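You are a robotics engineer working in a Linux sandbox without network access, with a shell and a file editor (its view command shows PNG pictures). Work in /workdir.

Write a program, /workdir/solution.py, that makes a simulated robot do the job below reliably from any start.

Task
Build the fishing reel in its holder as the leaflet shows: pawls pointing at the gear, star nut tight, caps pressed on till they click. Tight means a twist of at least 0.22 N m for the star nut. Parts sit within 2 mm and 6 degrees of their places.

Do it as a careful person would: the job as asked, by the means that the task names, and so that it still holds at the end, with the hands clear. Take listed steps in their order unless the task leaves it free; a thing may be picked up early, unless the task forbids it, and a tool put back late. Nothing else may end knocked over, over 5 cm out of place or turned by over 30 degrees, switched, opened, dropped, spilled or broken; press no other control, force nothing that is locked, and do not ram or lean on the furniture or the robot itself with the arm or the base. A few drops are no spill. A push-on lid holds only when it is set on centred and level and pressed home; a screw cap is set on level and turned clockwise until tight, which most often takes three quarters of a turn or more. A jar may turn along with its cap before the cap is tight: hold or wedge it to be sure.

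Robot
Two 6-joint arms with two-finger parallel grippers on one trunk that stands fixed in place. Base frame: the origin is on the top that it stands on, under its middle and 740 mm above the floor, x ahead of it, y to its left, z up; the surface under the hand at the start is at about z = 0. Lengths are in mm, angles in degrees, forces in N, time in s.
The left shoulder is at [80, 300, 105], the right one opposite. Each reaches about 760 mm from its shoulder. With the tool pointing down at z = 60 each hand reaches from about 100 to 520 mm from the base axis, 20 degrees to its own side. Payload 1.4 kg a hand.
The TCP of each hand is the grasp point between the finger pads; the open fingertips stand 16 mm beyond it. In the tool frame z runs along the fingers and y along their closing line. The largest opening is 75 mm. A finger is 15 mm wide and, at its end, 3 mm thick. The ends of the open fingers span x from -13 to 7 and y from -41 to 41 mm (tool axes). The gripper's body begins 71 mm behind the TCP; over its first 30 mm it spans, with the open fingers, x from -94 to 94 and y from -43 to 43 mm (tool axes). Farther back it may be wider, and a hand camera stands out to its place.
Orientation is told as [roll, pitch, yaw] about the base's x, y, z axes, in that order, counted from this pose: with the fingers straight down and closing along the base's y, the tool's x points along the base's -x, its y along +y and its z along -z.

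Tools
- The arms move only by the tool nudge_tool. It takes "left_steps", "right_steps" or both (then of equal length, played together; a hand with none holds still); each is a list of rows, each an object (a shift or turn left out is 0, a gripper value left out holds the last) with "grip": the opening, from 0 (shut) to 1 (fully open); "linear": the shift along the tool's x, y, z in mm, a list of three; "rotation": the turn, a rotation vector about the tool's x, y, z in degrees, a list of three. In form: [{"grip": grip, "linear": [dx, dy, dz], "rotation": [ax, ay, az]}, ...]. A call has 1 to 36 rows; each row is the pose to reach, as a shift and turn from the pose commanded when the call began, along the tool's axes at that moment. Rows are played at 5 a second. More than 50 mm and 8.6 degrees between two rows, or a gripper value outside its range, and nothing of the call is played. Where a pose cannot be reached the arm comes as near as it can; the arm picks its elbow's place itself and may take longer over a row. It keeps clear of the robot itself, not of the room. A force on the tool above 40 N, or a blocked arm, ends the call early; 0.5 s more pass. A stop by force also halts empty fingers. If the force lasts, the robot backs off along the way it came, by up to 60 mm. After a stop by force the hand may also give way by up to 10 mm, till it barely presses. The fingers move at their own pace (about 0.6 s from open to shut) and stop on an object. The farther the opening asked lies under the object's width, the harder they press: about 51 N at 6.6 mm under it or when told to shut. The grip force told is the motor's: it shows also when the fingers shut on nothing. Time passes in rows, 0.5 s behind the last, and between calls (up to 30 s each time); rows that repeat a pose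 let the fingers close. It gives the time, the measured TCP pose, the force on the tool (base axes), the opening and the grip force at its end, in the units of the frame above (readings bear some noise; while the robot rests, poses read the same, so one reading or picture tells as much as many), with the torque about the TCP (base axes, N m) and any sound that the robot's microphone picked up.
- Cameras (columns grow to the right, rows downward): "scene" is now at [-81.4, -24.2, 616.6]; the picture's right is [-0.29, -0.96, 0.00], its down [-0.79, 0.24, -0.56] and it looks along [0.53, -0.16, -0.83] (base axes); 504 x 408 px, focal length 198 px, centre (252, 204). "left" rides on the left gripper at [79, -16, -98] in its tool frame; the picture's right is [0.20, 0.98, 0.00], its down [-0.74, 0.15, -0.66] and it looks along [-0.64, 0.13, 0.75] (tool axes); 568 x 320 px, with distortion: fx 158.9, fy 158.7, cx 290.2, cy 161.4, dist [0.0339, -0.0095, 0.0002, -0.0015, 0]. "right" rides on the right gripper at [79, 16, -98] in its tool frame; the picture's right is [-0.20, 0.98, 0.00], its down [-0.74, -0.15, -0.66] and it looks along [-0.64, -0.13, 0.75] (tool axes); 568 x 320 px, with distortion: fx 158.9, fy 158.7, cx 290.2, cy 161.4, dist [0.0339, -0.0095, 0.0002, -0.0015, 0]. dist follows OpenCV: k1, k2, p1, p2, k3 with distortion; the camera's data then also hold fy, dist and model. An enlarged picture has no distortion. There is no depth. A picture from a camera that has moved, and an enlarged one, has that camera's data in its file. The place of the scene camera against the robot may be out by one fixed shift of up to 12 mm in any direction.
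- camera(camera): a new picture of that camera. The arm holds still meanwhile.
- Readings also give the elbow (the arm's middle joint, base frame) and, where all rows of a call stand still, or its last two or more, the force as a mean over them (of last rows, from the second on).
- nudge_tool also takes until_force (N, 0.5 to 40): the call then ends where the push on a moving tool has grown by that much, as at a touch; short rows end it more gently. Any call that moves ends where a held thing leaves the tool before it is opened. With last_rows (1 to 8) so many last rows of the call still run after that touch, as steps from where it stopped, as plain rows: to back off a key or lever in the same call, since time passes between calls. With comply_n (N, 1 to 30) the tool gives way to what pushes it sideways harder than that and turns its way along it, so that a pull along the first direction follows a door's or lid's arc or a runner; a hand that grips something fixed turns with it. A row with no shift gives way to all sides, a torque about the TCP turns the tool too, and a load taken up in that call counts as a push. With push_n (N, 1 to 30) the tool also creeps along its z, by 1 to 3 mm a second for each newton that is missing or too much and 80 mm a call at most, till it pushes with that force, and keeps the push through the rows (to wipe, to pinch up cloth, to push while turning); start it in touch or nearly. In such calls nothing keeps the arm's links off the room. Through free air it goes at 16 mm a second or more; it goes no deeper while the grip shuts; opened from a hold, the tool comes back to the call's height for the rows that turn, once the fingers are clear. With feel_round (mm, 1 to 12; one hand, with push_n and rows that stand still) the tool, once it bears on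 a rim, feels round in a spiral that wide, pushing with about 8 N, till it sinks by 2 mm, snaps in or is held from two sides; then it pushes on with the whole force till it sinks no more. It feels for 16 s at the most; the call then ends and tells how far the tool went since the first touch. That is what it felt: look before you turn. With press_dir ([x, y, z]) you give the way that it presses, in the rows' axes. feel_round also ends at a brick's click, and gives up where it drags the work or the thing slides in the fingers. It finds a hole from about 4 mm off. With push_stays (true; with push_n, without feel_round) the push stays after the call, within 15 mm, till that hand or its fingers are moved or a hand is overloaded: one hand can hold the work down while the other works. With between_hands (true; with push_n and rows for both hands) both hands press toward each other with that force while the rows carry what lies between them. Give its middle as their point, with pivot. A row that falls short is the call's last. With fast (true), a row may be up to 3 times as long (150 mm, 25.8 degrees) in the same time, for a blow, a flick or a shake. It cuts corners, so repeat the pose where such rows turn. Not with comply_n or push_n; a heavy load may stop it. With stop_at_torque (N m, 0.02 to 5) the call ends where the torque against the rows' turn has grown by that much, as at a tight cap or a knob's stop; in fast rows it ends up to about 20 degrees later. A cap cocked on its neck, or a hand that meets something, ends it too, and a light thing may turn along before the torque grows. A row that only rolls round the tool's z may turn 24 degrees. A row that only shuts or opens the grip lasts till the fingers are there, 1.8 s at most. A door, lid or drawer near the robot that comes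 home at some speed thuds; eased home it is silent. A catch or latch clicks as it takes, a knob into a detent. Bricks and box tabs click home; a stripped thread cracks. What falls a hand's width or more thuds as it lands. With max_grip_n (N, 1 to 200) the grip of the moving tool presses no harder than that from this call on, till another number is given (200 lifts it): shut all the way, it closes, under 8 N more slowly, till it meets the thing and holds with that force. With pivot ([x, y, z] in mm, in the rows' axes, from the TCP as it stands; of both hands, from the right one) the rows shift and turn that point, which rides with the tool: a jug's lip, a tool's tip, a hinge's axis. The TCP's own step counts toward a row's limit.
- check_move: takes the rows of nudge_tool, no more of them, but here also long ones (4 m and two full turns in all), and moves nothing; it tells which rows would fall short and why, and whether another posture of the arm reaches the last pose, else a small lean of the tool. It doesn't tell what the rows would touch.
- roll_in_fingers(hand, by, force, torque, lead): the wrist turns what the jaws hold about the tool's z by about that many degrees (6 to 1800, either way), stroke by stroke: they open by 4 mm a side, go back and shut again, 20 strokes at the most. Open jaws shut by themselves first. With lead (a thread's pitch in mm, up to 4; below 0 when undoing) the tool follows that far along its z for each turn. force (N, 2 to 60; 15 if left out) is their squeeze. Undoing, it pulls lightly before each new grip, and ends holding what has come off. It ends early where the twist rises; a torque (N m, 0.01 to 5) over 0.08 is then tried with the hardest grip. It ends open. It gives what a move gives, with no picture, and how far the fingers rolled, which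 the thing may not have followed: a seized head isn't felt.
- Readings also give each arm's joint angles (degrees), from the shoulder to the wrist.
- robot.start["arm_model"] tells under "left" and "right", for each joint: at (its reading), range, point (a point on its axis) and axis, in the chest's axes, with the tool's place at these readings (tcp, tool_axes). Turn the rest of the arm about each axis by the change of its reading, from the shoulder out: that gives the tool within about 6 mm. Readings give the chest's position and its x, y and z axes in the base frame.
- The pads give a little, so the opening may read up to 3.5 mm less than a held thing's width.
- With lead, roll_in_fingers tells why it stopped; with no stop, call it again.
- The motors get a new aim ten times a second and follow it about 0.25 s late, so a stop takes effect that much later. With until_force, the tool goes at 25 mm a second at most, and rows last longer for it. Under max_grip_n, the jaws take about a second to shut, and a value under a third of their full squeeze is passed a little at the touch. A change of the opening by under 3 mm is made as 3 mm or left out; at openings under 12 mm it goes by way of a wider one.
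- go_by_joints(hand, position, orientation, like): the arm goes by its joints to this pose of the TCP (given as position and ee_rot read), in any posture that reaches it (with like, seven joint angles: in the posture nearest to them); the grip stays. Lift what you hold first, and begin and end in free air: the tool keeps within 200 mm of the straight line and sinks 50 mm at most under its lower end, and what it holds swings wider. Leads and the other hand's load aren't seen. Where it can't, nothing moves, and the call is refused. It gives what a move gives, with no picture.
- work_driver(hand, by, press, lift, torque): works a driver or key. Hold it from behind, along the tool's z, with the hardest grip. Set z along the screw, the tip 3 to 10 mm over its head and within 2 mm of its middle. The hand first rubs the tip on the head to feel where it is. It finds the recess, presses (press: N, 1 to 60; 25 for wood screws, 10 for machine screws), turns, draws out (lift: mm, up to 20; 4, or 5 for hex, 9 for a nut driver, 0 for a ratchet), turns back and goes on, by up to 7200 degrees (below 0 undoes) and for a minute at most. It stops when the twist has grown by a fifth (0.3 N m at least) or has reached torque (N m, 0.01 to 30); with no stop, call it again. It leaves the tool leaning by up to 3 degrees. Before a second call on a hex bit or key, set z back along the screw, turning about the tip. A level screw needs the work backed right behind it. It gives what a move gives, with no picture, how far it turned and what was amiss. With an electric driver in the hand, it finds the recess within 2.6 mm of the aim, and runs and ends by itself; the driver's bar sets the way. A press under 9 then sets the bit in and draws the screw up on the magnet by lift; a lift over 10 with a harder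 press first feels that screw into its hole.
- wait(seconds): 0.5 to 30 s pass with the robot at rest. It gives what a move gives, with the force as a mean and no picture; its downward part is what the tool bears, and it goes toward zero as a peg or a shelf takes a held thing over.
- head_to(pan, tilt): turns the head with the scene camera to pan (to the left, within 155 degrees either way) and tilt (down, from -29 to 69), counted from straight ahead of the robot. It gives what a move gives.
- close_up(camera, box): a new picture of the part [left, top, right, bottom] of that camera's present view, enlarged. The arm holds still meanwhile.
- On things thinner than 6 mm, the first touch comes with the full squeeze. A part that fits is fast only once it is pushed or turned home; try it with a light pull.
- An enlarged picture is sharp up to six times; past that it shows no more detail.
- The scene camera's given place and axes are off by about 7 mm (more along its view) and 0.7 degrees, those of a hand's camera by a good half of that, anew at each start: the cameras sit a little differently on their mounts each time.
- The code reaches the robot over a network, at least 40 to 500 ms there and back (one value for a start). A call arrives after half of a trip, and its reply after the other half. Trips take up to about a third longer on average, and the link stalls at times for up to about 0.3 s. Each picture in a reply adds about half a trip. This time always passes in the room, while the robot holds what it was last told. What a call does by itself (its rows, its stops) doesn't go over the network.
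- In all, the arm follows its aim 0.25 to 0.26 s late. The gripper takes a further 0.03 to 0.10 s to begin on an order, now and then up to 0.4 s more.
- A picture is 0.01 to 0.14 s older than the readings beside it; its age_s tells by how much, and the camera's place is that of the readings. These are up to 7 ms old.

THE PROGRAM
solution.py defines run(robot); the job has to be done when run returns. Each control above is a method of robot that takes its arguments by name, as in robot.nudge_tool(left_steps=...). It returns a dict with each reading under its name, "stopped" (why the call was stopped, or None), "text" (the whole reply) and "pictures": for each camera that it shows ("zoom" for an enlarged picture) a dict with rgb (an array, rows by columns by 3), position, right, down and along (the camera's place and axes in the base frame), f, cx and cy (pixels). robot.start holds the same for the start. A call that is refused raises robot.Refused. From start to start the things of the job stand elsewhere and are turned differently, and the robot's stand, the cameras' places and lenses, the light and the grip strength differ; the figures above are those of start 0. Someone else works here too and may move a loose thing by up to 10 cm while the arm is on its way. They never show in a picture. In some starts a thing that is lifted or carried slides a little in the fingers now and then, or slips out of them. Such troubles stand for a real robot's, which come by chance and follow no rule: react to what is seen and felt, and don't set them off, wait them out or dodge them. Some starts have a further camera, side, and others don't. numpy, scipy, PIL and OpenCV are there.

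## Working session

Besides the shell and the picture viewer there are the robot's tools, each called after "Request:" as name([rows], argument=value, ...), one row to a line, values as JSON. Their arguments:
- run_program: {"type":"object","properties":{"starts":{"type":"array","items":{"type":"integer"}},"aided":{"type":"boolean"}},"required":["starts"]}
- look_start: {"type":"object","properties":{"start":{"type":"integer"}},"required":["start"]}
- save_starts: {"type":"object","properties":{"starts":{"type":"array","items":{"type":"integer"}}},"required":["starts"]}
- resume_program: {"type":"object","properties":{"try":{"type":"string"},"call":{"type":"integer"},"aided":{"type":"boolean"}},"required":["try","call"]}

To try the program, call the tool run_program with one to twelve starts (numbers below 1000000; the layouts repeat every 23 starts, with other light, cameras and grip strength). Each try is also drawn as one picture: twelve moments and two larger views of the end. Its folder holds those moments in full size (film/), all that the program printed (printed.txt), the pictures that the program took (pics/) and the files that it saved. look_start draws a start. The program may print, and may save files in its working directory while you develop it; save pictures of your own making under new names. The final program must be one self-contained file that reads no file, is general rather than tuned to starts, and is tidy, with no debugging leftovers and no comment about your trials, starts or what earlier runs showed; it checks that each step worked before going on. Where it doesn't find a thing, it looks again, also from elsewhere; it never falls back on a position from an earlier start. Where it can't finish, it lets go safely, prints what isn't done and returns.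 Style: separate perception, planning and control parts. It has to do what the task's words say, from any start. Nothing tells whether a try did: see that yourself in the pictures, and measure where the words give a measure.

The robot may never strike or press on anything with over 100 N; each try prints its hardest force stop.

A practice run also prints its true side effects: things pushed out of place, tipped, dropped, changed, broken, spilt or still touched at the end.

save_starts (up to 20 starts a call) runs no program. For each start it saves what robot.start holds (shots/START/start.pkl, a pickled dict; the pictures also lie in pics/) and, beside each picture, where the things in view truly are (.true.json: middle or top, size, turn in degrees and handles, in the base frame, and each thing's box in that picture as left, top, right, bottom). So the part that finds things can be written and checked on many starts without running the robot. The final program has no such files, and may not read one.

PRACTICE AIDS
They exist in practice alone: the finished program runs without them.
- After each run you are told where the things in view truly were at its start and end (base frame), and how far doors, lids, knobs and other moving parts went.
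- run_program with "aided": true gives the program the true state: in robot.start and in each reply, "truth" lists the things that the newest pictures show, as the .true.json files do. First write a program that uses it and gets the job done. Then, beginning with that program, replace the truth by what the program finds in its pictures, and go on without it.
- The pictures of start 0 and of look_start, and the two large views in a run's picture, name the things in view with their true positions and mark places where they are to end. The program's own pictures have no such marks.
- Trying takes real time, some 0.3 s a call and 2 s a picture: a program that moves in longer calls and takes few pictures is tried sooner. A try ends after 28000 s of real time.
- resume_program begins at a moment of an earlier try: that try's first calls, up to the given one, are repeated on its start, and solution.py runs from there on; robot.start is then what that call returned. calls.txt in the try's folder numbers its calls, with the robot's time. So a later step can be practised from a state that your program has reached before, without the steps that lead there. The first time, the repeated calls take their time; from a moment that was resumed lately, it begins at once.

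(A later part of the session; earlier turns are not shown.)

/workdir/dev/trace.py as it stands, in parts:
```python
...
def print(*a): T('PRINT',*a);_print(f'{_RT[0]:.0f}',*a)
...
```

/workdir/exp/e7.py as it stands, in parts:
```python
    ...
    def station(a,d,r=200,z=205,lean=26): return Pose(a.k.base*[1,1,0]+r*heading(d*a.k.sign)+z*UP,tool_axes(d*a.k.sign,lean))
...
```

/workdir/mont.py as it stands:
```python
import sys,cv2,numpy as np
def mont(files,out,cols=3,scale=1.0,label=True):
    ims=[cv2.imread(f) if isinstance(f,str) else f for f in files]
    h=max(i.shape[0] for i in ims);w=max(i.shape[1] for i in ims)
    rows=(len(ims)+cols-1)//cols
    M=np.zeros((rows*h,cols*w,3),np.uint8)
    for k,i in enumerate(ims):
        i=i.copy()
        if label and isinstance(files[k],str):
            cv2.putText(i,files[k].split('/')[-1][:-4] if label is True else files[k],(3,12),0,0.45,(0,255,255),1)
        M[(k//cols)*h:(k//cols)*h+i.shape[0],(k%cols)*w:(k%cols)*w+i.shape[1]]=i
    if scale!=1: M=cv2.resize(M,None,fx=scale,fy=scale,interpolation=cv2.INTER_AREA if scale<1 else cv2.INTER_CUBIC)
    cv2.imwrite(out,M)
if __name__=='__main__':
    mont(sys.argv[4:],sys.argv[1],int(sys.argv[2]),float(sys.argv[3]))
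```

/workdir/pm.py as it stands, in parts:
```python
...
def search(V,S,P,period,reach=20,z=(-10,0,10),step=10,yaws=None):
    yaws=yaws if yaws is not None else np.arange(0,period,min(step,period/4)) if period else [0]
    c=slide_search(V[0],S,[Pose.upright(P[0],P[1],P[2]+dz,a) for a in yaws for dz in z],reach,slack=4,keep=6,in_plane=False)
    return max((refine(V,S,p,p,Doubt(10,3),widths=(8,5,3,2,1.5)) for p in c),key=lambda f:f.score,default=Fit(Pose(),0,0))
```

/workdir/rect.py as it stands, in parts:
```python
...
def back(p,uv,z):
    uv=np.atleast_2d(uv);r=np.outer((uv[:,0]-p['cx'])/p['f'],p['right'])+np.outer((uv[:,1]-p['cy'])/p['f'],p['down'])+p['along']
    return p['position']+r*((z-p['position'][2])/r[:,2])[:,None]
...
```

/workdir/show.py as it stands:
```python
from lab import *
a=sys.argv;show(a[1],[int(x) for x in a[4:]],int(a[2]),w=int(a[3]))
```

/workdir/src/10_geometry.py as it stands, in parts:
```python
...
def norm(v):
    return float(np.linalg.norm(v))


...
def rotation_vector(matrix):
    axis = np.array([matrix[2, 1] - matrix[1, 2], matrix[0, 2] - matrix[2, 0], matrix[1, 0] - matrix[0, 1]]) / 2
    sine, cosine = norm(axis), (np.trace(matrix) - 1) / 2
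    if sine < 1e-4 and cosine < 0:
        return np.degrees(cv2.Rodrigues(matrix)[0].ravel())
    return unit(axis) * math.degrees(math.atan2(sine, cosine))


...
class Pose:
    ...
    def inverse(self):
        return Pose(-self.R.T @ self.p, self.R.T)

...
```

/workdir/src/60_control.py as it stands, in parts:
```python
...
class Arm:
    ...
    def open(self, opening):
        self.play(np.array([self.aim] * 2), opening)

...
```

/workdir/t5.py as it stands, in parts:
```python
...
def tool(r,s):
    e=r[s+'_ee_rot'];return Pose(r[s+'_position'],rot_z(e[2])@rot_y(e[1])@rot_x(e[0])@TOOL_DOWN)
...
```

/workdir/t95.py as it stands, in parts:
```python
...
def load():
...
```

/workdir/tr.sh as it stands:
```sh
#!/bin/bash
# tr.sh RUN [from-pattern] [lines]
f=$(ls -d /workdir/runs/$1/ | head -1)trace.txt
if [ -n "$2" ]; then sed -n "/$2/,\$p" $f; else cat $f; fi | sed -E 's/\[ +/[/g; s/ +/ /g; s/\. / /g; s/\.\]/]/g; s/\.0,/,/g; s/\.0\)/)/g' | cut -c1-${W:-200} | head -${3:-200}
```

```bash
cd /workdir && W=190 ./tr.sh 032_start50 "FIT 15" 100000 > v/t.txt; grep -v "follow\|stops so far\|slide\|TRUTH [^h]" v/t.txt | head -36; echo ...; grep -n "66 N" v/t.txt | head -2;  n=$(grep -n "won't go on" v/t.txt | tail -1 | cut -d: -f1); tail -n +$n v/t.txt | grep -v "follow\|stops so far\|slide\|TRUTH [^h]\|held" | head -70 | cut -c1-130
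```

```text
1475.5 ==== FIT 15 handle cap call 1119 cpu 228
1475.5 travel left [[407, 242, 144]]
1475.5 TRUTH handle cap (377, 202, 92) -87.00 tilt 1
1478.9 round #478 ['holder 0.70 [357 163.8]', 'handle cap 0.44 [518.6 216.2]'] err [-0.1 -0.2 -0.3 -2.2 1.2 -2 -12.1 -2 1.1]
1478.9 plan handle cap ('left', 0.7, 10)
1478.9 travel left [[484, 222, 81]]
1482.6 round #480 ['holder 0.70 [357 163.8]', 'handle cap 0.44 [514.2 218.8]'] err [-0.1 -0.2 -0.3 -2.2 1.2 -2 -12 -2 1.1]
1482.6 plan handle cap ('left', 0.7, 10)
1482.6 PICK left handle cap [514.2 218.8 0 ] r 461 way 10 lean 10 spare 6.00
1482.6 travel left [[511, 218, 39]]
1490.3 felt 1.86
1492.7 closed 17.80 52.90
1494.1 held #483 handle cap 0.35 gap 17.80 d [2.6 -0.1 -0.2] [-0.2 0.2 0.5] wide 0.37
1494.1 travel left [[515, 220, 69], [276, 262, 69], [247, 184, 148], [338, 128, 148]]
1502.1 held #484 handle cap 0.34 gap 17.80 d [0.3 -0.2 0.1] [0.1 -0 -0.2] wide 0.39
1505.9 held #488 handle cap 0.41 gap 17.80 d [-0.1 0.1 -0 ] [0.1 -0 0.1] wide 0.44
1507.7 held #492 handle cap 0.35 gap 17.80 d [0 -0.1 0 ] [0.1 -0 -0.1] wide 0.40
1509.5 held #496 handle cap 0.35 gap 17.80 d [0 -0.1 0 ] [0.1 -0 -0.1] wide 0.40
1509.5 TRUTH handle cap (377, 202, 92) -87.00
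1513.6 TRUTH handle cap (377, 201, 92) -87.00
1516.4 held #500 handle cap 0.38 gap 17.80 d [0 0.1 -0 ] [0 -0 0.1] wide 0.49
1518.3 held #504 handle cap 0.36 gap 17.80 d [-0 0.1 -0 ] [0.1 -0 0.1] wide 0.40
1525.9 held #508 handle cap 0.40 gap 17.80 d [0.1 -0 0 ] [0.1 -0 -0 ] wide 0.46
1527.8 held #512 handle cap 0.39 gap 17.80 d [-0.1 -0.1 0 ] [0.1 -0 -0.1] wide 0.43
1533.2 held #516 handle cap 0.37 gap 17.80 d [0 0.1 -0 ] [0 -0 0.1] wide 0.47
1535.1 held #520 handle cap 0.40 gap 17.80 d [0 -0 0] [0.1 -0 -0 ] wide 0.47
1539.9 TRUTH handle cap (376, 201, 92) -87.00 tilt 1
1542.5 held #524 handle cap 0.37 gap 17.80 d [-0 0.1 -0 ] [0.1 -0 0.1] wide 0.42
1544.3 held #528 handle cap 0.38 gap 17.80 d [-0 -0 0] [0.1 -0 -0 ] wide 0.43
1548.9 held #532 handle cap 0.39 gap 17.80 d [-0 -0.1 0 ] [0.1 -0 -0.1] wide 0.44
1550.8 held #536 handle cap 0.40 gap 17.80 d [0 0 -0] [0.1 -0 0 ] wide 0.44
1555.5 TRUTH handle cap (376, 201, 92) -87.00
1556.5 held #540 handle cap 0.37 gap 17.80 d [0.1 -0 0 ] [0.1 -0 -0 ] wide 0.44
1558.3 held #544 handle cap 0.36 gap 17.80 d [-0.1 0.1 -0 ] [0.1 -0 0.1] wide 0.47
1563.1 TRUTH handle cap (376, 201, 93) -87.00 tilt 1
1566.1 held #548 handle cap 0.46 gap 17.80 d [-0 -0 0] [0.1 -0 -0 ] wide 0.50
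...
2912:3303.3 TEXT stops so far: 1, the hardest at 66 N
2913:3303.3 TEXT stopped in row 5 (left hand): the force on the tool passed its limit at 66 N (the readings are from after the stop); the commanded pose is now the measured one
3226.6 PRINT Once more: the handle cap won't go on
3227.9 SET_DOWN left [280 20 0]
3227.9 travel left [[195, 126, 100], [278, 21, 100], [278, 21, 35]]
3242.7 plan handle cap ('left', 0.6, 10)
3242.7 travel left [[256, 46, 81]]
3244.7 round #1858 ['holder 0.70 [354.8 166 ]', 'washer rest 0.68 [385.5 -3.8]', 'handle cap 0.47 [284.5 18.4]'] err [0.4 -0.8 -0.
3244.7 plan handle cap ('left', 0.6, 10)
3244.7 PICK left handle cap [284.5 18.4 0 ] r 360 way 6 lean 10 spare 6.00
3244.7 travel left [[282, 19, 39]]
3251.4 felt 2.83
3253.2 closed 17.60 53.10
3254.6 travel left [[248, 185, 147], [351, 123, 147]]
3287.7 TRUTH handle cap (366, 205, 93) -71.00 tilt 1
3293.3 TRUTH handle cap (367, 204, 93) -74.00 tilt 2
3295.3 TRUTH handle cap (367, 203, 93) -74.00 tilt 2
3297.5 TRUTH handle cap (368, 203, 94) -74.00 tilt 2
3301.9 TRUTH handle cap (368, 203, 94) -74.00 tilt 3
3303.3 TEXT stopped in row 5 (left hand): the force on the tool passed its limit at 66 N (the readings are from after the stop); t
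3303.3 STOPPED stopped in row 5 (left hand): the force on the tool passed its limit at 66 N (the readings are from after the stop)
3303.3 TRUTH handle cap (368, 204, 93) -74.00 tilt 2
3308.3 MEASURE #1881 handle cap 0.30 73 [-0.9 -0.4 -3.1] -0.20 0.50 rival 0.22
3308.3 travel left [[409, 90, 132], [315, 128, 166]]
3312.3 MEASURE #1885 handle cap 0.33 53 [-0.7 -0.4 -0.7] -0.00 0.50 rival 0.26
3312.3 PRESS
3312.3 travel left [[347, 125, 122]]
3323.0 TRUTH handle cap (368, 203, 93) -74.00 tilt 2
3330.9 TRUTH handle cap (368, 204, 94) -74.00 tilt 2
3333.3 MEASURE #1892 handle cap 0.27 61 [-0.5 -0.9 3.2] 0.10 0.60 rival 0.27
3333.3 travel left [[312, 129, 165]]
3336.5 MEASURE #1896 handle cap 0.25 53 [0.2 0.9 0.5] 0.00 0.20 rival 0.25
3336.5 travel left [[292, 131, 200]]
3338.9 MEASURE #1900 handle cap 0.25 46 [-0.7 -1.3 2.8] -0.00 0.50 rival 0.24
3338.9 PRINT Once more: the handle cap isn't on its seat
3338.9 travel left [[274, 169, 144]]
3342.0 round #1904 ['holder 0.70 [355.3 166.5]', 'washer rest 0.68 [384.5 -3.9]'] err [0.7 -0.3 -0.9 -1.3 1.3 -2.6 -13.1 -6 -1 ]
3342.0 travel left [[-11, 595, 222]]
3349.0 travel right [[15, -581, 210]]
3350.9 TRUTH handle cap (221, -30, 7) 137.00
3350.9 survey #1905 1.50 21
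3350.9 survey #1906 1.44 21
3350.9 scene ['leaflet 0.91 [588 -70]', 'holder 0.70 [355 166]', 'bearing 0.72 [357 164]', 'bearing 0.66 [357 164]', 'pawl 0.61 [3
3350.9 plan handle cap ('left', 0.7, 10)
3350.9 travel left [[157, 102, 81], [207, 1, 81]]
3371.9 round #1908 ['handle cap 0.80 [223.9 -34.5]'] err [0.7 -0.3 -0.9 -1 1.3 -2.7 -13.1 -5.5 -1.2]
3371.9 plan handle cap ('left', 0.7, 10)
3371.9 PICK left handle cap [223.9 -34.5 0 ] r 372 way 3 lean 10 spare 6.00
3371.9 travel left [[222, -32, 39]]
3378.0 felt 3.06
3380.0 TRUTH handle cap (220, -30, 7) 137.00
3381.4 closed 15.00 53.20
3381.4 TRUTH handle cap (222, -34, 22) 137.00 tilt 1
3382.8 travel left [[345, 125, 149]]
3382.8 TRUTH handle cap (348, 122, 143) -177.00 tilt 1
3386.2 TRUTH handle cap (346, 124, 133) -175.00 tilt 1
3388.5 TRUTH handle cap (346, 126, 109) -175.00
3389.9 TRUTH handle cap (347, 126, 104) -175.00
3391.7 TRUTH handle cap (348, 125, 102) -176.00
3393.6 TRUTH handle cap (348, 125, 95) -176.00 tilt 1
3396.3 TRUTH handle cap (348, 125, 92) -176.00 tilt 1
3397.3 TRUTH handle cap (348, 124, 92) -176.00 tilt 1
3398.9 TRUTH handle cap (348, 124, 91) -176.00 tilt 1
3400.5 TEXT heard: snap
3402.1 TRUTH handle cap (348, 124, 90) -176.00 tilt 1
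3405.3 TRUTH handle cap (368, 203, 94) -73.00 tilt 2
3406.9 TRUTH handle cap (368, 203, 94) -73.00 tilt 3
3408.5 TRUTH handle cap (349, 124, 90) -176.00 tilt 1
3411.7 TRUTH handle cap (368, 204, 93) -73.00 tilt 2
3411.7 TRUTH handle cap (349, 124, 91) -176.00 tilt 1
3412.7 TRUTH handle cap (349, 124, 91) -176.00 tilt 2
3415.4 MEASURE #1931 handle cap 0.74 70 [-0.7 -0.6 -0.4] 0.10 1.80 rival 0.21
```

```bash
cd /workdir && python3 show.py 032_start50 2 700 480 483 1858 1881 && sed -n 2895,2914p v/t.txt | grep -v follow | cut -c1-150
```

```text
3297.5 slide [-10.7 7.6 -6 ] miss [12.9 -8 5.2] 4.00 F [3.3 -3.2 17 ] load z 81.08 push 11.45
3297.5 TRUTH pressure plate (358, 165, 79) 22.00 tilt 2
3297.5 TRUTH reel handle (348, 125, 71) -24.00 tilt 5
3297.5 TRUTH handle cap (368, 203, 94) -74.00 tilt 2
3299.7 slide [-12 7.5 -6 ] miss [14 -8.1 5.1] 4.30 F [2.4 -1.7 19.6] load z 80.22 push 15.79
3299.7 TRUTH ball bearing (358, 165, 38) -126.00 tilt 2
3301.9 slide [-13 7.4 -6 ] miss [14.3 -10 4.3] 4.40 F [2 -0.8 24.1] load z 78.65 push 19.94
3301.9 TRUTH check pawl (336, 143, 29) 42.00
3301.9 TRUTH ratchet gear (358, 166, 30) -22.00 tilt 2
3301.9 TRUTH ball bearing (358, 165, 68) 45.00 tilt 3
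3301.9 TRUTH line spool (358, 165, 65) 76.00 tilt 3
3301.9 TRUTH cork washer (358, 166, 74) -123.00 tilt 3
3301.9 TRUTH pressure plate (358, 165, 79) 22.00 tilt 3
3301.9 TRUTH spacer sleeve (358, 165, 89) -121.00 tilt 2
3301.9 TRUTH reel handle (368, 204, 74) -171.00 tilt 3
3301.9 TRUTH reel handle (348, 124, 71) -24.00 tilt 3
3301.9 TRUTH handle cap (368, 203, 94) -74.00 tilt 3
3303.3 TEXT stops so far: 1, the hardest at 66 N
3303.3 TEXT stopped in row 5 (left hand): the force on the tool passed its limit at 66 N (the readings are from after the stop); the commanded pose is
3303.3 STOPPED stopped in row 5 (left hand): the force on the tool passed its limit at 66 N (the readings are from after the stop); the commanded pose
```

View /workdir/v/a.png

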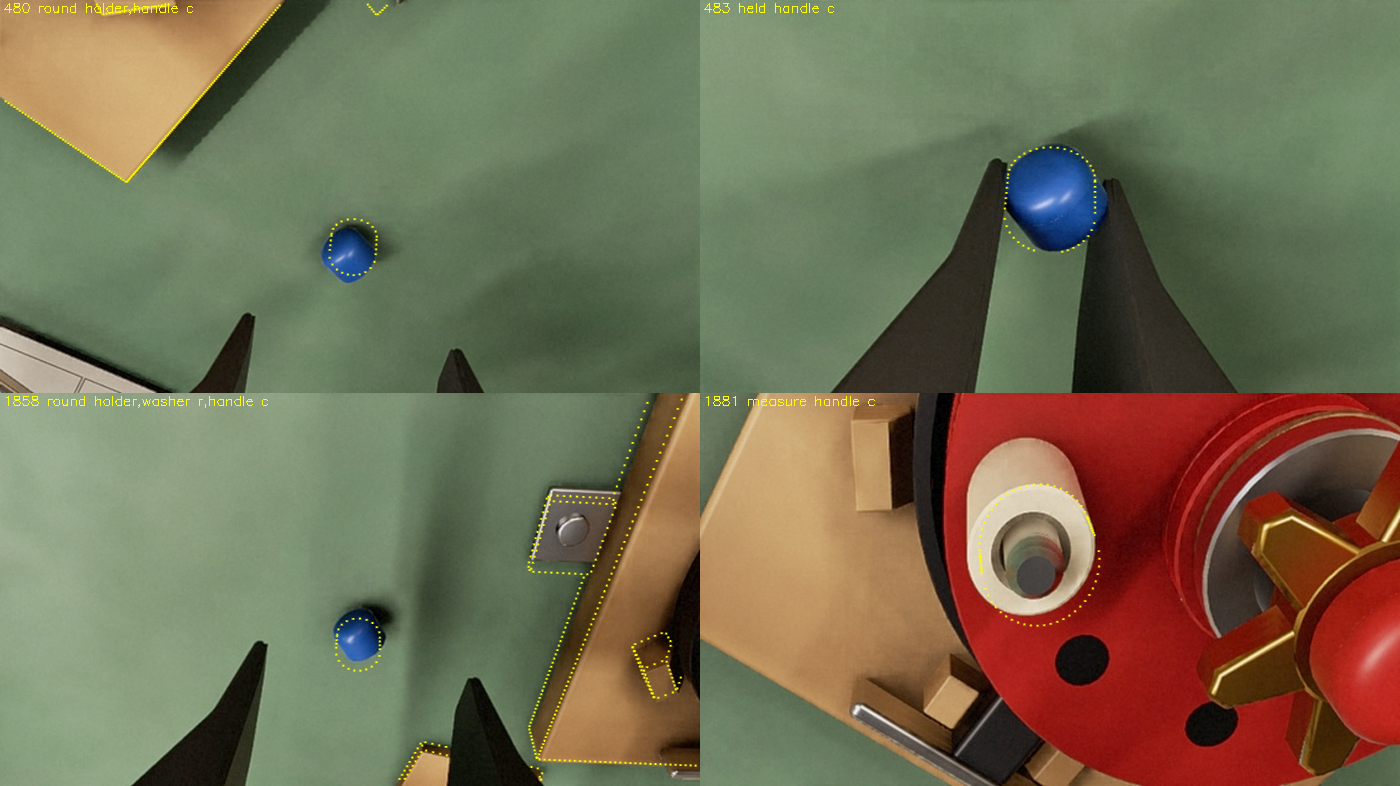

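```bash
cd /workdir && python3 - <<'E'
from t95 import *
D=load();c=collections.Counter()
for o in D:
    L=o['L'];back=L.tool(L.station(0,260,230,15)).inverse();v=np.array([rotation_vector((back@L.tool(q)).R) for q in o['path']])
    j=np.linalg.norm(np.diff(v,axis=0),axis=1);w=1+j.argmax() if j.max()>100 else None
    c[o['why'][:22],'nowrap' if w is None else 'at wrap' if o['rows'] and abs(o['rows'][0]-w)<=1 else 'wrap later' if o['rows'] and w>o['rows'][0] else 'passed wrap']+=1
for k,v in sorted(c.items()): print(v,k)
E
cat src/30_vision.py src/35_cameras.py
```

```text
572 ('every row is in reach', 'nowrap')
27 ('joint 4 at its end (1 ', 'at wrap')
5 ('joint 4, 6 at its end ', 'at wrap')
43 ('joint 6 at its end (1 ', 'at wrap')
26 ('the arm would meet the', 'at wrap')
636 ('the arm would meet the', 'nowrap')
11 ('the arm would meet the', 'wrap later')

# ======================================================================================================
# Perception: pictures, and fitting shapes to the edges in them
# ======================================================================================================

EDGE_BINS = 8


def hidden_share(shape, pose, eye, others):
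    """The share of a thing's edges that other things hide from an eye."""
    points = pose(shape.edges(pose.inverse()(eye), 6.0)[0])
    hidden = np.zeros(len(points), bool)
    for other, place in others:
        hidden |= other.hides(place.inverse()(points), place.inverse()(eye))
    return float(hidden.mean())


class View:
    """A picture without distortion, with its camera. The camera's pose may be told in any frame.

    The blockers are shapes with poses that stand in the way, such as the fingers.
    """

    def __init__(self, rgb, f, centre, pose, blockers=(), filled=None):
        self.rgb, self.f, self.centre, self.pose = rgb, f, np.array(centre, float), pose
        self.size = np.array(rgb.shape[1::-1])
        self.blockers = list(blockers)
        self.filled = np.ones(rgb.shape[:2], bool) if filled is None else filled
        self._tones = self._grain = self._edge_maps = None

    @staticmethod
    def stitched(pictures, pose, blockers=()):
        """One view from enlarged pictures that were taken from one place, with their exposures made alike."""
        f = float(np.median([picture["f"] for picture in pictures]))
        tiles = [(p["rgb"], f / p["f"], (0.5 - np.array([p["cx"], p["cy"]])) * f / p["f"]) for p in pictures]
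        starts = np.array([start for _, _, start in tiles])
        ends = np.array([start + (np.array(rgb.shape[1::-1]) - 1) * stretch for rgb, stretch, start in tiles])
        centre = -starts.min(0)
        width, height = np.floor(ends.max(0) + centre + 1e-6).astype(int) + 1
        whole, filled = np.zeros((height, width, 3), np.float32), np.zeros((height, width), bool)
        for (rgb, stretch, start), end in zip(tiles, ends):
            low, high = np.ceil(start + centre - 1e-6).astype(int), np.floor(end + centre + 1e-6).astype(int) + 1
            move = np.hstack([stretch * np.eye(2), (start + centre - low)[:, None]])
            tile = cv2.warpAffine(rgb, move, tuple(map(int, high - low)), flags=cv2.INTER_CUBIC,
                                  borderMode=cv2.BORDER_REPLICATE).astype(np.float32)
            area = np.s_[low[1]:high[1], low[0]:high[0]]
            shared = filled[area] & (tile.max(2) < 240) & (tile.max(2) > 25)
            if shared.sum() > 100:
                tile *= np.clip(np.median(whole[area][shared].sum(1) / tile[shared].sum(1)), 0.7, 1.4)
            whole[area] = np.where(filled[area][..., None], whole[area], tile)
            filled[area] = True
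        return View(np.clip(whole + 0.5, 0, 255).astype(np.uint8), f, centre, pose, blockers, filled)

    def around(self, points, margin, finest=None):
        """The part of the view that shows some points with a margin (mm), at most so many pixels to the mm."""
        pixels, scale = self.project(points), self.scale(np.mean(points, 0))
        low = np.clip(pixels.min(0) - margin * scale - 8, 0, self.size - 16).astype(int)
        high = np.clip(pixels.max(0) + margin * scale + 8, low + 16, self.size).astype(int)
        area = np.s_[low[1]:high[1], low[0]:high[0]]
        part = View(self.rgb[area], self.f, self.centre - low, self.pose, self.blockers, self.filled[area])
        return part.shrunk(finest / scale) if finest and finest < 0.8 * scale else part

    def shrunk(self, factor):
        rgb, filled = (cv2.resize(a, None, fx=factor, fy=factor, interpolation=cv2.INTER_AREA)
                       for a in (self.rgb, self.filled.astype(np.float32)))
        return View(rgb, self.f * factor, (self.centre + 0.5) * factor - 0.5, self.pose, self.blockers, filled > 0.99)

    def seen_from(self, pose):
        """The same picture, with another idea of where its camera was."""
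        view = copy.copy(self)
        view.pose = pose
        return view

    def moved(self, by):
        """The same view, told in another frame."""
        view = copy.copy(self)
        view.pose, view.blockers = by @ self.pose, [(shape, by @ pose) for shape, pose in self.blockers]
        return view

    def sample(self, image, pixels):
        at = np.clip(np.round(pixels), 0, self.size - 1).astype(int)
        return image[at[..., 1], at[..., 0]]

    def project(self, points):
        local = (np.asarray(points, float) - self.pose.p) @ self.pose.R
        return self.f * local[..., :2] / np.maximum(local[..., 2:], 1.0) + self.centre

    def rays(self, pixels):
        plane = (np.asarray(pixels, float) - self.centre) / self.f
        return unit(np.concatenate([plane, np.ones(plane.shape[:-1] + (1,))], -1)) @ self.pose.R.T

    def on_plane(self, pixels, z):
        rays = self.rays(pixels)
        return self.pose.p + rays * (z - self.pose.p[2]) / np.minimum(rays[..., 2:], -1e-3)

    def scale(self, point):
        """Pixels to the millimetre at a point."""
        return self.f / max(float((point - self.pose.p) @ self.pose.R[:, 2]), 1.0)

    def contains(self, pixels, margin=0):
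        return np.all((pixels >= margin) & (pixels <= self.size - 1 - margin), -1) & self.sample(self.filled, pixels)

    @property
    def tones(self):
        """The picture with its dark tones spread, so that edges count alike in light and shade."""
        if self._tones is None:
            self._tones = cv2.GaussianBlur(np.sqrt(self.rgb.astype(np.float32) + 12) * 16, (0, 0), 0.7)
        return self._tones

    @property
    def grain(self):
        if self._grain is None:
            steps = np.linalg.norm(self.tones[::3, 2::3] - self.tones[::3, :-2:3], axis=2)[self.filled[::3, 2::3]]
            self._grain = float(np.median(steps)) / 2 if steps.size else 1.0
        return self._grain

    @property
    def edge_maps(self):
        """For each edge direction, how clearly an edge of that direction runs through each pixel."""
        if self._edge_maps is None:
            smooth = cv2.GaussianBlur(self.tones, (0, 0), 0.8)
            gx, gy = (cv2.Sobel(smooth, cv2.CV_32F, dx, 1 - dx, scale=0.125) for dx in (1, 0))
            xx, xy, yy = (gx * gx).sum(2), (gx * gy).sum(2), (gy * gy).sum(2)
            strength = (xx + yy) / (xx + yy + (2.5 + self.grain) ** 2)
            across = 0.5 * np.arctan2(2 * xy, xx - yy)
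            self._edge_maps = [(strength * np.cos(across - k * math.pi / EDGE_BINS) ** 8).astype(np.float32)
                               for k in range(EDGE_BINS)]
        return self._edge_maps

    def outline(self, shape, pose, spacing=5.0, others=()):
        """The edges of a shape that this view shows: points, pixels, normals in the picture, weights."""
        scale = self.scale(pose.p + pose.axis * shape.height / 2)
        eye = pose.inverse()(self.pose.p)
        points, tangents, weights = shape.edges(eye, spacing / scale)
        placed = pose(points)
        keep = np.flatnonzero(self.contains(self.project(placed), 3))
        keep = keep[~shape.hides(points[keep], eye)]
        for other, other_pose in list(others) + self.blockers:
            back = other_pose.inverse()
            keep = keep[~other.hides(back(placed[keep]), back(self.pose.p))]
        placed = placed[keep]
        pixels = self.project(placed)
        along = (self.project(placed + 0.05 * tangents[keep] @ pose.R.T) - pixels) / (0.05 * scale)
        seen_length = np.minimum(np.linalg.norm(along, axis=1), 1.0)
        return placed, pixels, unit(along)[:, ::-1] * [1, -1], weights[keep] * seen_length

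    def edge_peaks(self, pixels, normals, reach, count=4):
        """Along each normal, where the clearest edges lie and how clear they are (0 to 1)."""
        steps = np.arange(-reach - 2, reach + 2.01, 0.5)
        line = pixels[:, None] + steps[:, None] * normals[:, None]
        sideways = normals[:, None, ::-1] * [1, -1]
        profiles = [cv2.remap(self.tones, (line + k * sideways).astype(np.float32), None, cv2.INTER_LINEAR,
                              borderMode=cv2.BORDER_REPLICATE) for k in (-2, -1, 0, 1, 2)]
        profile = np.mean(profiles, 0)
        slope = np.linalg.norm(profile[:, 4:] - profile[:, :-4], axis=2) / 2
        crosswise = np.linalg.norm(profiles[4] - profiles[0], axis=2)[:, 3:-3] / 4
        before, here, after = slope[:, :-2], slope[:, 1:-1], slope[:, 2:]
        floor = 1.5 + 0.8 * self.grain
        clear = here ** 2 / (here ** 2 + floor ** 2 + (2 * crosswise) ** 2) * here / (here + 0.5 * floor)
        clear = np.where((here > before) & (here >= after), clear, 0)
        place = steps[3:-3] + 0.25 * (before - after) / np.minimum(before - 2 * here + after, -1e-6)
        best = np.argsort(-clear, 1)[:, :count]
        clear = np.take_along_axis(clear, best, 1)
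        return np.where(clear > 0, np.take_along_axis(place, best, 1), 0), clear


def camera_pose(picture):
    u, _, v = np.linalg.svd(np.array([picture["right"], picture["down"], picture["along"]], float).T)
    return Pose(picture["position"], u @ v)


def match_edges(offsets, clear, moved, width):
    """For each outline point the edge that suits it best: how far off it is, and how well it suits."""
    miss = offsets - moved[:, None]
    suits = clear * np.exp(-0.5 * (miss / width) ** 2)
    best = suits.argmax(1)[:, None]
    return np.take_along_axis(miss, best, 1)[:, 0], np.take_along_axis(suits, best, 1)[:, 0]


def spread(shift, turn, axes=None):
    """The covariance of a pose that may be off by these shifts and turns along the given axes."""
    sizes = np.concatenate([np.broadcast_to(shift, 3), np.broadcast_to(turn, 3)]).astype(float)
    frame = np.kron(np.eye(2), np.eye(3) if axes is None else axes)
    return frame @ np.diag(sizes ** 2) @ frame.T


def sight_errors(view, shape, pose, others):
    """How far a shape's small errors may mislead a fit: most along the line of sight, and the more the less shows of it.

    Returns the point of the shape's axis that this is told about, the general covariance and that along the line.
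    """
    points = view.outline(shape, pose, 12.0, others)[0]
    points = points if len(points) > 5 else pose(shape.corners)
    middle = pose((0, 0, pose.inverse()(points)[:, 2].mean()))
    ray = np.concatenate([unit(points.mean(0) - view.pose.p), np.zeros(3)])
    width = math.sqrt(2 * np.linalg.eigvalsh(np.cov(np.cross(points, ray[:3]).T))[1])
    coarseness = norm(middle - view.pose.p) / max(width, 5.0)
    return middle, spread(0.1, 0.1 + 0.06 * coarseness), np.outer(ray, ray) * (0.2 * coarseness) ** 2


class Doubt:
    """How far a pose may be off what is expected; its turns are about the given point of its own frame."""

    def __init__(self, covariance, about=(0, 0, 0)):
        self.information, self.about = np.linalg.inv(covariance), np.array(about, float)


class Fit:
    def __init__(self, pose, score, count, information=None):
        self.pose, self.score, self.count, self.information = pose, score, count, information


def refine(views, shape, pose, expected, doubt, others=(), widths=(3.0, 1.6, 1.0), spacing=5.0):
    """Moves a pose till the shape's outline lies on the edges in the views."""
    score, total, information = 0.0, 0.0, doubt.information
    for width in widths:
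        pivot = pose(doubt.about)
        rows, offsets, clear, weights = [], [], [], []
        for view in views:
            points, pixels, normals, weight = view.outline(shape, pose, spacing, others)
            if len(points) < 4:
                continue
            shift = np.stack([((view.project(points + 0.01 * e) - pixels) * normals).sum(1) / 0.01
                              for e in np.eye(3)], 1)
            rows.append(np.hstack([shift, np.radians(np.cross(points - pivot, shift))]))
            found = view.edge_peaks(pixels, normals, math.ceil(2.5 * width + 1))
            offsets.append(found[0])
            clear.append(found[1])
            weights.append(weight)
        if not rows:
            return Fit(pose, 0.0, 0.0, doubt.information)
        rows, offsets, clear, weights = map(np.concatenate, (rows, offsets, clear, weights))
        off = np.concatenate([pivot - expected(doubt.about), rotation_vector(pose.R @ expected.R.T)])
        trust = min(1.0, 25.0 / weights.sum()) / (0.5 * width) ** 2
        step = np.zeros(6)
        for _ in range(8):
            miss, suits = match_edges(offsets, clear, rows @ step, width)
            weighted = rows.T * (weights * suits * trust)
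            information = weighted @ rows + doubt.information
            step += np.linalg.solve(information, weighted @ miss - doubt.information @ (off + step))
        total = float(weights.sum())
        score = float(weights @ match_edges(offsets, clear, rows @ step, width)[1]) / total
        pose = pose.turned(rotation(step[3:]), pivot).shifted(step[:3])
    return Fit(pose, score, total, information)


def slide_search(view, shape, poses, reach, others=(), keep=3, slack=2.0, in_plane=True):
    """Slides each pose's outline over the picture, by up to reach mm, and returns the best places."""
    scale = view.scale(poses[0].p)
    stride = max(1, int(slack))
    span = int(reach * scale / stride) + 1
    pad = span * stride
    maps = [cv2.copyMakeBorder(cv2.GaussianBlur(m, (0, 0), slack * 0.6), pad, pad, pad, pad,
                               cv2.BORDER_CONSTANT, value=0.05) for m in view.edge_maps]
    spacing = max(4.0, shape.radius * scale / 10)
    found = []
    for pose in poses:
        _, pixels, normals, weights = view.outline(shape, pose, spacing, others)
        if len(pixels) < 6:
            continue
        bins = np.round(np.arctan2(normals[:, 1], normals[:, 0]) / math.pi * EDGE_BINS).astype(int) % EDGE_BINS
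        votes = np.zeros((2 * span + 1, 2 * span + 1), np.float32)
        for (u, v), k, weight in zip(np.round(pixels).astype(int), bins, weights):
            votes += np.float32(weight) * maps[k][v:v + 2 * pad + 1:stride, u:u + 2 * pad + 1:stride]
        votes /= weights.sum()
        tops = np.argwhere(votes == cv2.dilate(votes, np.ones((5, 5), np.uint8)))
        middle = pose.p + pose.axis * shape.height / 2
        for row, column in sorted(tops, key=lambda t: -votes[t[0], t[1]])[:keep]:
            ray = view.rays(view.project(middle) + (np.array([column, row]) - span) * stride)
            normal = pose.axis if in_plane and ray @ pose.axis < -0.3 else -unit(middle - view.pose.p)
            depth = (middle - view.pose.p) @ normal / min(ray @ normal, -1e-3)
            found.append((float(votes[row, column]), pose.shifted(view.pose.p + depth * ray - middle)))
    found.sort(key=lambda item: -item[0])
    return [pose for _, pose in found[:keep]]


# ======================================================================================================
# Perception: taking pictures
# ======================================================================================================


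class Camera:
    """Takes enlarged pictures of wanted places and joins them into one view."""

    def __init__(self, robot, name):
        self.robot, self.name = robot, name
        picture = robot.start["pictures"][name]
        self.f, self.centre = float(picture["f"]), np.array([picture["cx"], picture["cy"]], float)
        self.size = np.array(picture["rgb"].shape[1::-1], float)
        self.bend = picture.get("dist", (0.0, 0.0))[:2]
        self.told = camera_pose(picture)

    def pixels(self, pose, points):
        """Where points lie in the plain picture; those out of sight are left out."""
        local = pose.inverse()(np.atleast_2d(points))
        plane = local[:, :2] / np.maximum(local[:, 2:], 1e-3)
        spread = np.minimum((plane ** 2).sum(1, keepdims=True), 4.0)
        pixels = self.f * plane * (1 + self.bend[0] * spread + self.bend[1] * spread ** 2) + self.centre
        return pixels[(local[:, 2] > 1) & np.all((pixels > 0) & (pixels < self.size), 1)]

    def boxes(self, pixels, zoom):
        """Boxes of one enlargement that together cover some pixels."""
        tile = self.size / zoom
        low, high = pixels.min(0), pixels.max(0)
        counts = np.maximum(np.ceil((high - low - 0.07 * tile) / (0.93 * tile)), 1).astype(int)
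        first = (low + high - tile - (counts - 1) * 0.93 * tile) / 2
        boxes = []
        for index in itertools.product(range(counts[0]), range(counts[1])):
            corner = np.clip(first + 0.93 * tile * index, 0, self.size - tile)
            if np.all((pixels >= corner) & (pixels <= corner + tile), 1).any():
                boxes.append([float(v) for v in (*corner, *(corner + tile))])
        return boxes

    def take(self, pose, points, zoom):
        """Enlarged pictures that show the points, from a camera that is at about this pose."""
        pixels = self.pixels(pose, points)
        boxes = self.boxes(pixels, zoom) if len(pixels) else []
        return [self.robot.close_up(camera=self.name, box=box)["pictures"]["zoom"] for box in boxes]
```

```bash
cd /workdir && sed -n 2835,2895p v/t.txt | grep "slide\|held" | cut -c1-120 | tail -14; python3 - <<'E'
from lab import *
import re,collections
G=collections.defaultdict(list);H=collections.defaultdict(list);M=collections.defaultdict(list);R=collections.defaultdict(list)
for f in glob.glob('runs/03[02]_start*/trace.txt'):
    k=None;L=open(f).read().split('\n')
    for i,l in enumerate(L):
        if '032_start50' in f and l and float(l.split()[0])>1470: break
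        m=re.search(r'PICK \w+ (.*?) \[',l)
        if ' round ' in l: last=l
        if m:
            k=m[1];st=0;x=re.findall("'"+k+r" ([\d.]+)",last);R[k]+=[max(map(float,x))] if x else []
        elif k and 'closed' in l and st==0: G[k].append(float(l.split()[2]));st=1
        elif k and st==1 and ' held ' in l: H[k].append(float(re.search(r'([\d.]+) gap',l)[1]));k=None
        m=re.search(r'MEASURE #\d+ (.*?) ([\d.]+) \d+ \[',l)
        if m: M[m[1]].append(float(m[2]))
np.set_printoptions(precision=2)
for k in G: print(k,len(G[k]),'gap',np.percentile(G[k],[0,10,50,90,100]),'held',np.sort(H[k])[:3],np.median(H[k]),'merit',np.sort(R[k])[:2],'meas',np.sort(M[k])[:3])
E
```

```text
3274.2 slide [-18.9 9.9 -1 ] miss [14.8 -8.3 -3.8] 4.00 F [1.5 -1.1 0 ] load z 91.60
3274.2 held #1874 handle cap 0.54 gap 17.60 d [-0.1 -0 -0 ] [0.1 -0.1 0 ] wide 0.58
3276.7 slide [-13.9 7.8 3.3] miss [15.8 -8.2 -4.9] 3.90 F [0.5 0.1 0.3] load z 90.00
3278.3 slide [-14.8 7.7 4.8] miss [14.4 -7.6 -4.7] 3.50 F [-0.5 0.6 -0.6] load z 90.24
3279.7 slide [-13.5 7.1 4.6] miss [14.4 -7.8 -4.8] 3.60 F [-0.3 0.3 -0.8] load z 90.15
3281.3 slide [-13.5 7.3 4.7] miss [14.2 -8.5 -4.7] 3.70 F [0.6 0.2 0 ] load z 90.26
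3283.7 slide [-13.2 8 4.6] miss [17 -8.1 -3.4] 4.20 F [0.8 -0.9 -0.2] load z 91.55
3285.3 slide [-16 7.5 3.3] miss [16.2 -9 -3.5] 4.20 F [2.7 -0.8 0.6] load z 91.44
3287.7 slide [-15.1 8.5 -5.6] miss [12.5 -6.5 0.9] 3.60 F [1.2 -0.9 0.4] load z 86.83
3289.3 slide [-11.6 6.1 -2 ] miss [12.1 -7 0.4] 3.40 F [-0.2 -0.6 0.9] load z 85.31
3291.3 slide [-11.3 6.5 -6 ] miss [11.1 -6.7 3.9] 3.40 F [3.2 -2.8 7.4] load z 83.30
3293.3 slide [-10.3 6.2 -6 ] miss [11.4 -6.2 5.6] 3.60 F [1.9 -2.4 6.8] load z 83.01 push 2.99
3295.3 slide [-10.5 5.7 -6 ] miss [11.6 -8.1 4.7] 3.70 F [1.9 -1.7 14.3] load z 81.74 push 7.70
3297.5 slide [-10.7 7.6 -6 ] miss [12.9 -8 5.2] 4.00 F [3.3 -3.2 17 ] load z 81.08 push 11.45
back plate 27 gap [10.8  10.86 11.   11.14 11.2 ] held [0.52 0.53 0.53] 0.62 merit [0.45 0.45] meas [0.64 0.66 0.66]
pawl 70 gap [ 0.   12.99 13.2  13.8  13.9 ] held [0.46 0.51 0.56] 0.67 merit [0.51 0.53] meas [0.51 0.52 0.53]
gear 29 gap [34.7 34.8 35.4 35.6 35.8] held [0.42 0.43 0.44] 0.5 merit [0.43 0.43] meas [0.6  0.62 0.62]
bearing 54 gap [ 0.  22.1 22.4 22.8 22.9] held [0.57 0.59 0.59] 0.69 merit [0.58 0.58] meas [0.6  0.61 0.61]
spool 24 gap [34.4 34.4 35.3 35.4 35.5] held [0.52 0.56 0.58] 0.645 merit [0.52 0.56] meas [0.57 0.58 0.6 ]
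cork washer 23 gap [32.2  32.32 33.2  33.3  44.  ] held [0.45 0.47 0.5 ] 0.575 merit [0.55 0.56] meas [0.73 0.73 0.75]
pressure plate 26 gap [31.6  31.9  32.45 32.8  32.9 ] held [0.63 0.65 0.66] 0.715 merit [0.64 0.72] meas [0.67 0.68 0.69]
sleeve 23 gap [18.3  18.4  18.7  18.98 19.1 ] held [0.46 0.47 0.48] 0.55 merit [0.51 0.55] meas [0.55 0.56 0.57]
star nut 26 gap [36.6 42.4 42.6 42.6 42.8] held [0.53 0.53 0.53] 0.59 merit [0.45 0.46] meas [0.14 0.17 0.17]
spindle cap 25 gap [17.4 17.5 17.6 17.9 18. ] held [0.71 0.72 0.73] 0.83 merit [0.47 0.47] meas [0.8  0.8  0.81]
handle 44 gap [16.4 16.5 16.7 16.9 17. ] held [0.58 0.59 0.6 ] 0.68 merit [0.46 0.55] meas [0.6  0.62 0.63]
handle cap 39 gap [14.4 14.5 14.8 15.  15. ] held [0.69 0.75 0.78] 0.83 merit [0.74 0.74] meas [0.73 0.74 0.77]
line guard 20 gap [11.  11.  44.9 45.2 45.5] held [0.4  0.54 0.54] 0.625 merit [0.49 0.54] meas [0.54 0.56 0.59]
```

```bash
cd /workdir && awk '$1>=3254 && $1<3277' v/t.txt | grep -v TRUTH | cut -c1-150 | head -40; grep -h "MEASURE.*star nut 0.[0-3]" runs/03[02]*/trace.txt | wc -l; grep -c "MEASURE.*star nut 0.[0-3]" runs/03[02]*/trace.txt | grep -v ":0"
```

```text
3254.6 slide [0 0 12] miss [0.2 -0.2 -1.1] 0.10 F [0.1 0.7 -1.2] load z 10.95
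3254.6 held #1861 handle cap 0.44 gap 17.60 d [1.1 0.9 -0.2] [0.1 0.1 1.9] wide 0.48
3254.6 travel left [[248, 185, 147], [351, 123, 147]]
3259.5 held #1862 handle cap 0.56 gap 17.60 d [-2.6 -0.6 1 ] [0.6 -17 0.7] SLID from 0.43
3259.5 follow #1863 holder ok 0.75 347 tool [-1.9 1 1.2] [0.3 0.3 0.1] thing [0 -0] -0.10
3259.5 follow #1864 spool ok 0.67 352 tool [0.3 0.1 0.1] [-0 0.1 -0 ] thing [-1.3 -0.4] 0.30
3259.5 follow #1865 spool ok 0.58 833 tool [0.1 0 0.1] [-0 0 -0] thing [-0.9 -0.1] 0.10
3262.2 slide [5.7 -1.9 -7.7] miss [40.5 -22.1 -9.3] 10.70 F [-5 3 -1.7] load z 114.59
3265.2 slide [-37.8 20.7 9.2] miss [42.8 -21.7 -10.3] 10.30 F [-2.8 0.8 -1.4] load z 113.55
3267.4 slide [-40.3 20.3 10.2] miss [44.7 -24.1 -8.2] 11.30 F [2.7 -1.4 0.3] load z 115.62
3269.2 slide [-41.9 22.6 -10.8] miss [23.2 -13.6 -5.3] 6.20 F [1.8 -1 0.8] load z 99.63
3269.2 held #1866 handle cap 0.52 gap 17.60 d [0.1 -0.1 0 ] [0.2 -0 -0.1] wide 0.57
3269.2 follow #1867 holder ok 0.76 330 tool [0.4 0.6 -0.4] [0 -0.1 0 ] thing [-0 -0] -0.20
3269.2 follow #1868 spool ok 0.72 407 tool [0.2 0.2 -0.3] [-0.1 0 -0 ] thing [-1.4 -0.3] -0.10
3269.2 follow #1869 spool ok 0.58 693 tool [0.1 0 -0 ] [-0 0 -0] thing [-0.9 -0.2] 0.00
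3271.8 slide [-22.3 11.8 0.9] miss [20 -10.4 -3.6] 5.20 F [-0.3 -0.4 0.7] load z 96.30
3271.8 held #1870 handle cap 0.57 gap 17.60 d [0 -0 -0] [0.1 -0 0 ] wide 0.56
3271.8 follow #1871 holder ok 0.76 332 tool [-0.1 -0.2 0.1] [-0 -0 0] thing [0 0.1] -0.10
3271.8 follow #1872 spool ok 0.73 401 tool [0.2 0.1 -0.1] [-0.1 0 -0 ] thing [-1.3 -0.2] -0.00
3271.8 follow #1873 spool ok 0.58 858 tool [0.1 -0 -0 ] [-0 0 -0] thing [-0.9 -0 ] 0.00
3274.2 slide [-18.9 9.9 -1 ] miss [14.8 -8.3 -3.8] 4.00 F [1.5 -1.1 0 ] load z 91.60
3274.2 held #1874 handle cap 0.54 gap 17.60 d [-0.1 -0 -0 ] [0.1 -0.1 0 ] wide 0.58
3274.2 follow #1875 holder ok 0.76 306 tool [-0.2 -0.1 0 ] [-0 0 0] thing [0.1 0 ] -0.00
3274.2 follow #1876 spool ok 0.74 386 tool [0.1 0.1 -0.1] [-0 -0 -0] thing [-1.2 -0.2] -0.10
3274.2 follow #1877 spool ok 0.54 992 tool [0.1 -0 -0 ] [0 0 -0] thing [-0.9 0 ] 0.00
3276.7 slide [-13.9 7.8 3.3] miss [15.8 -8.2 -4.9] 3.90 F [0.5 0.1 0.3] load z 90.00
3
runs/030_start11/trace.txt:3
```

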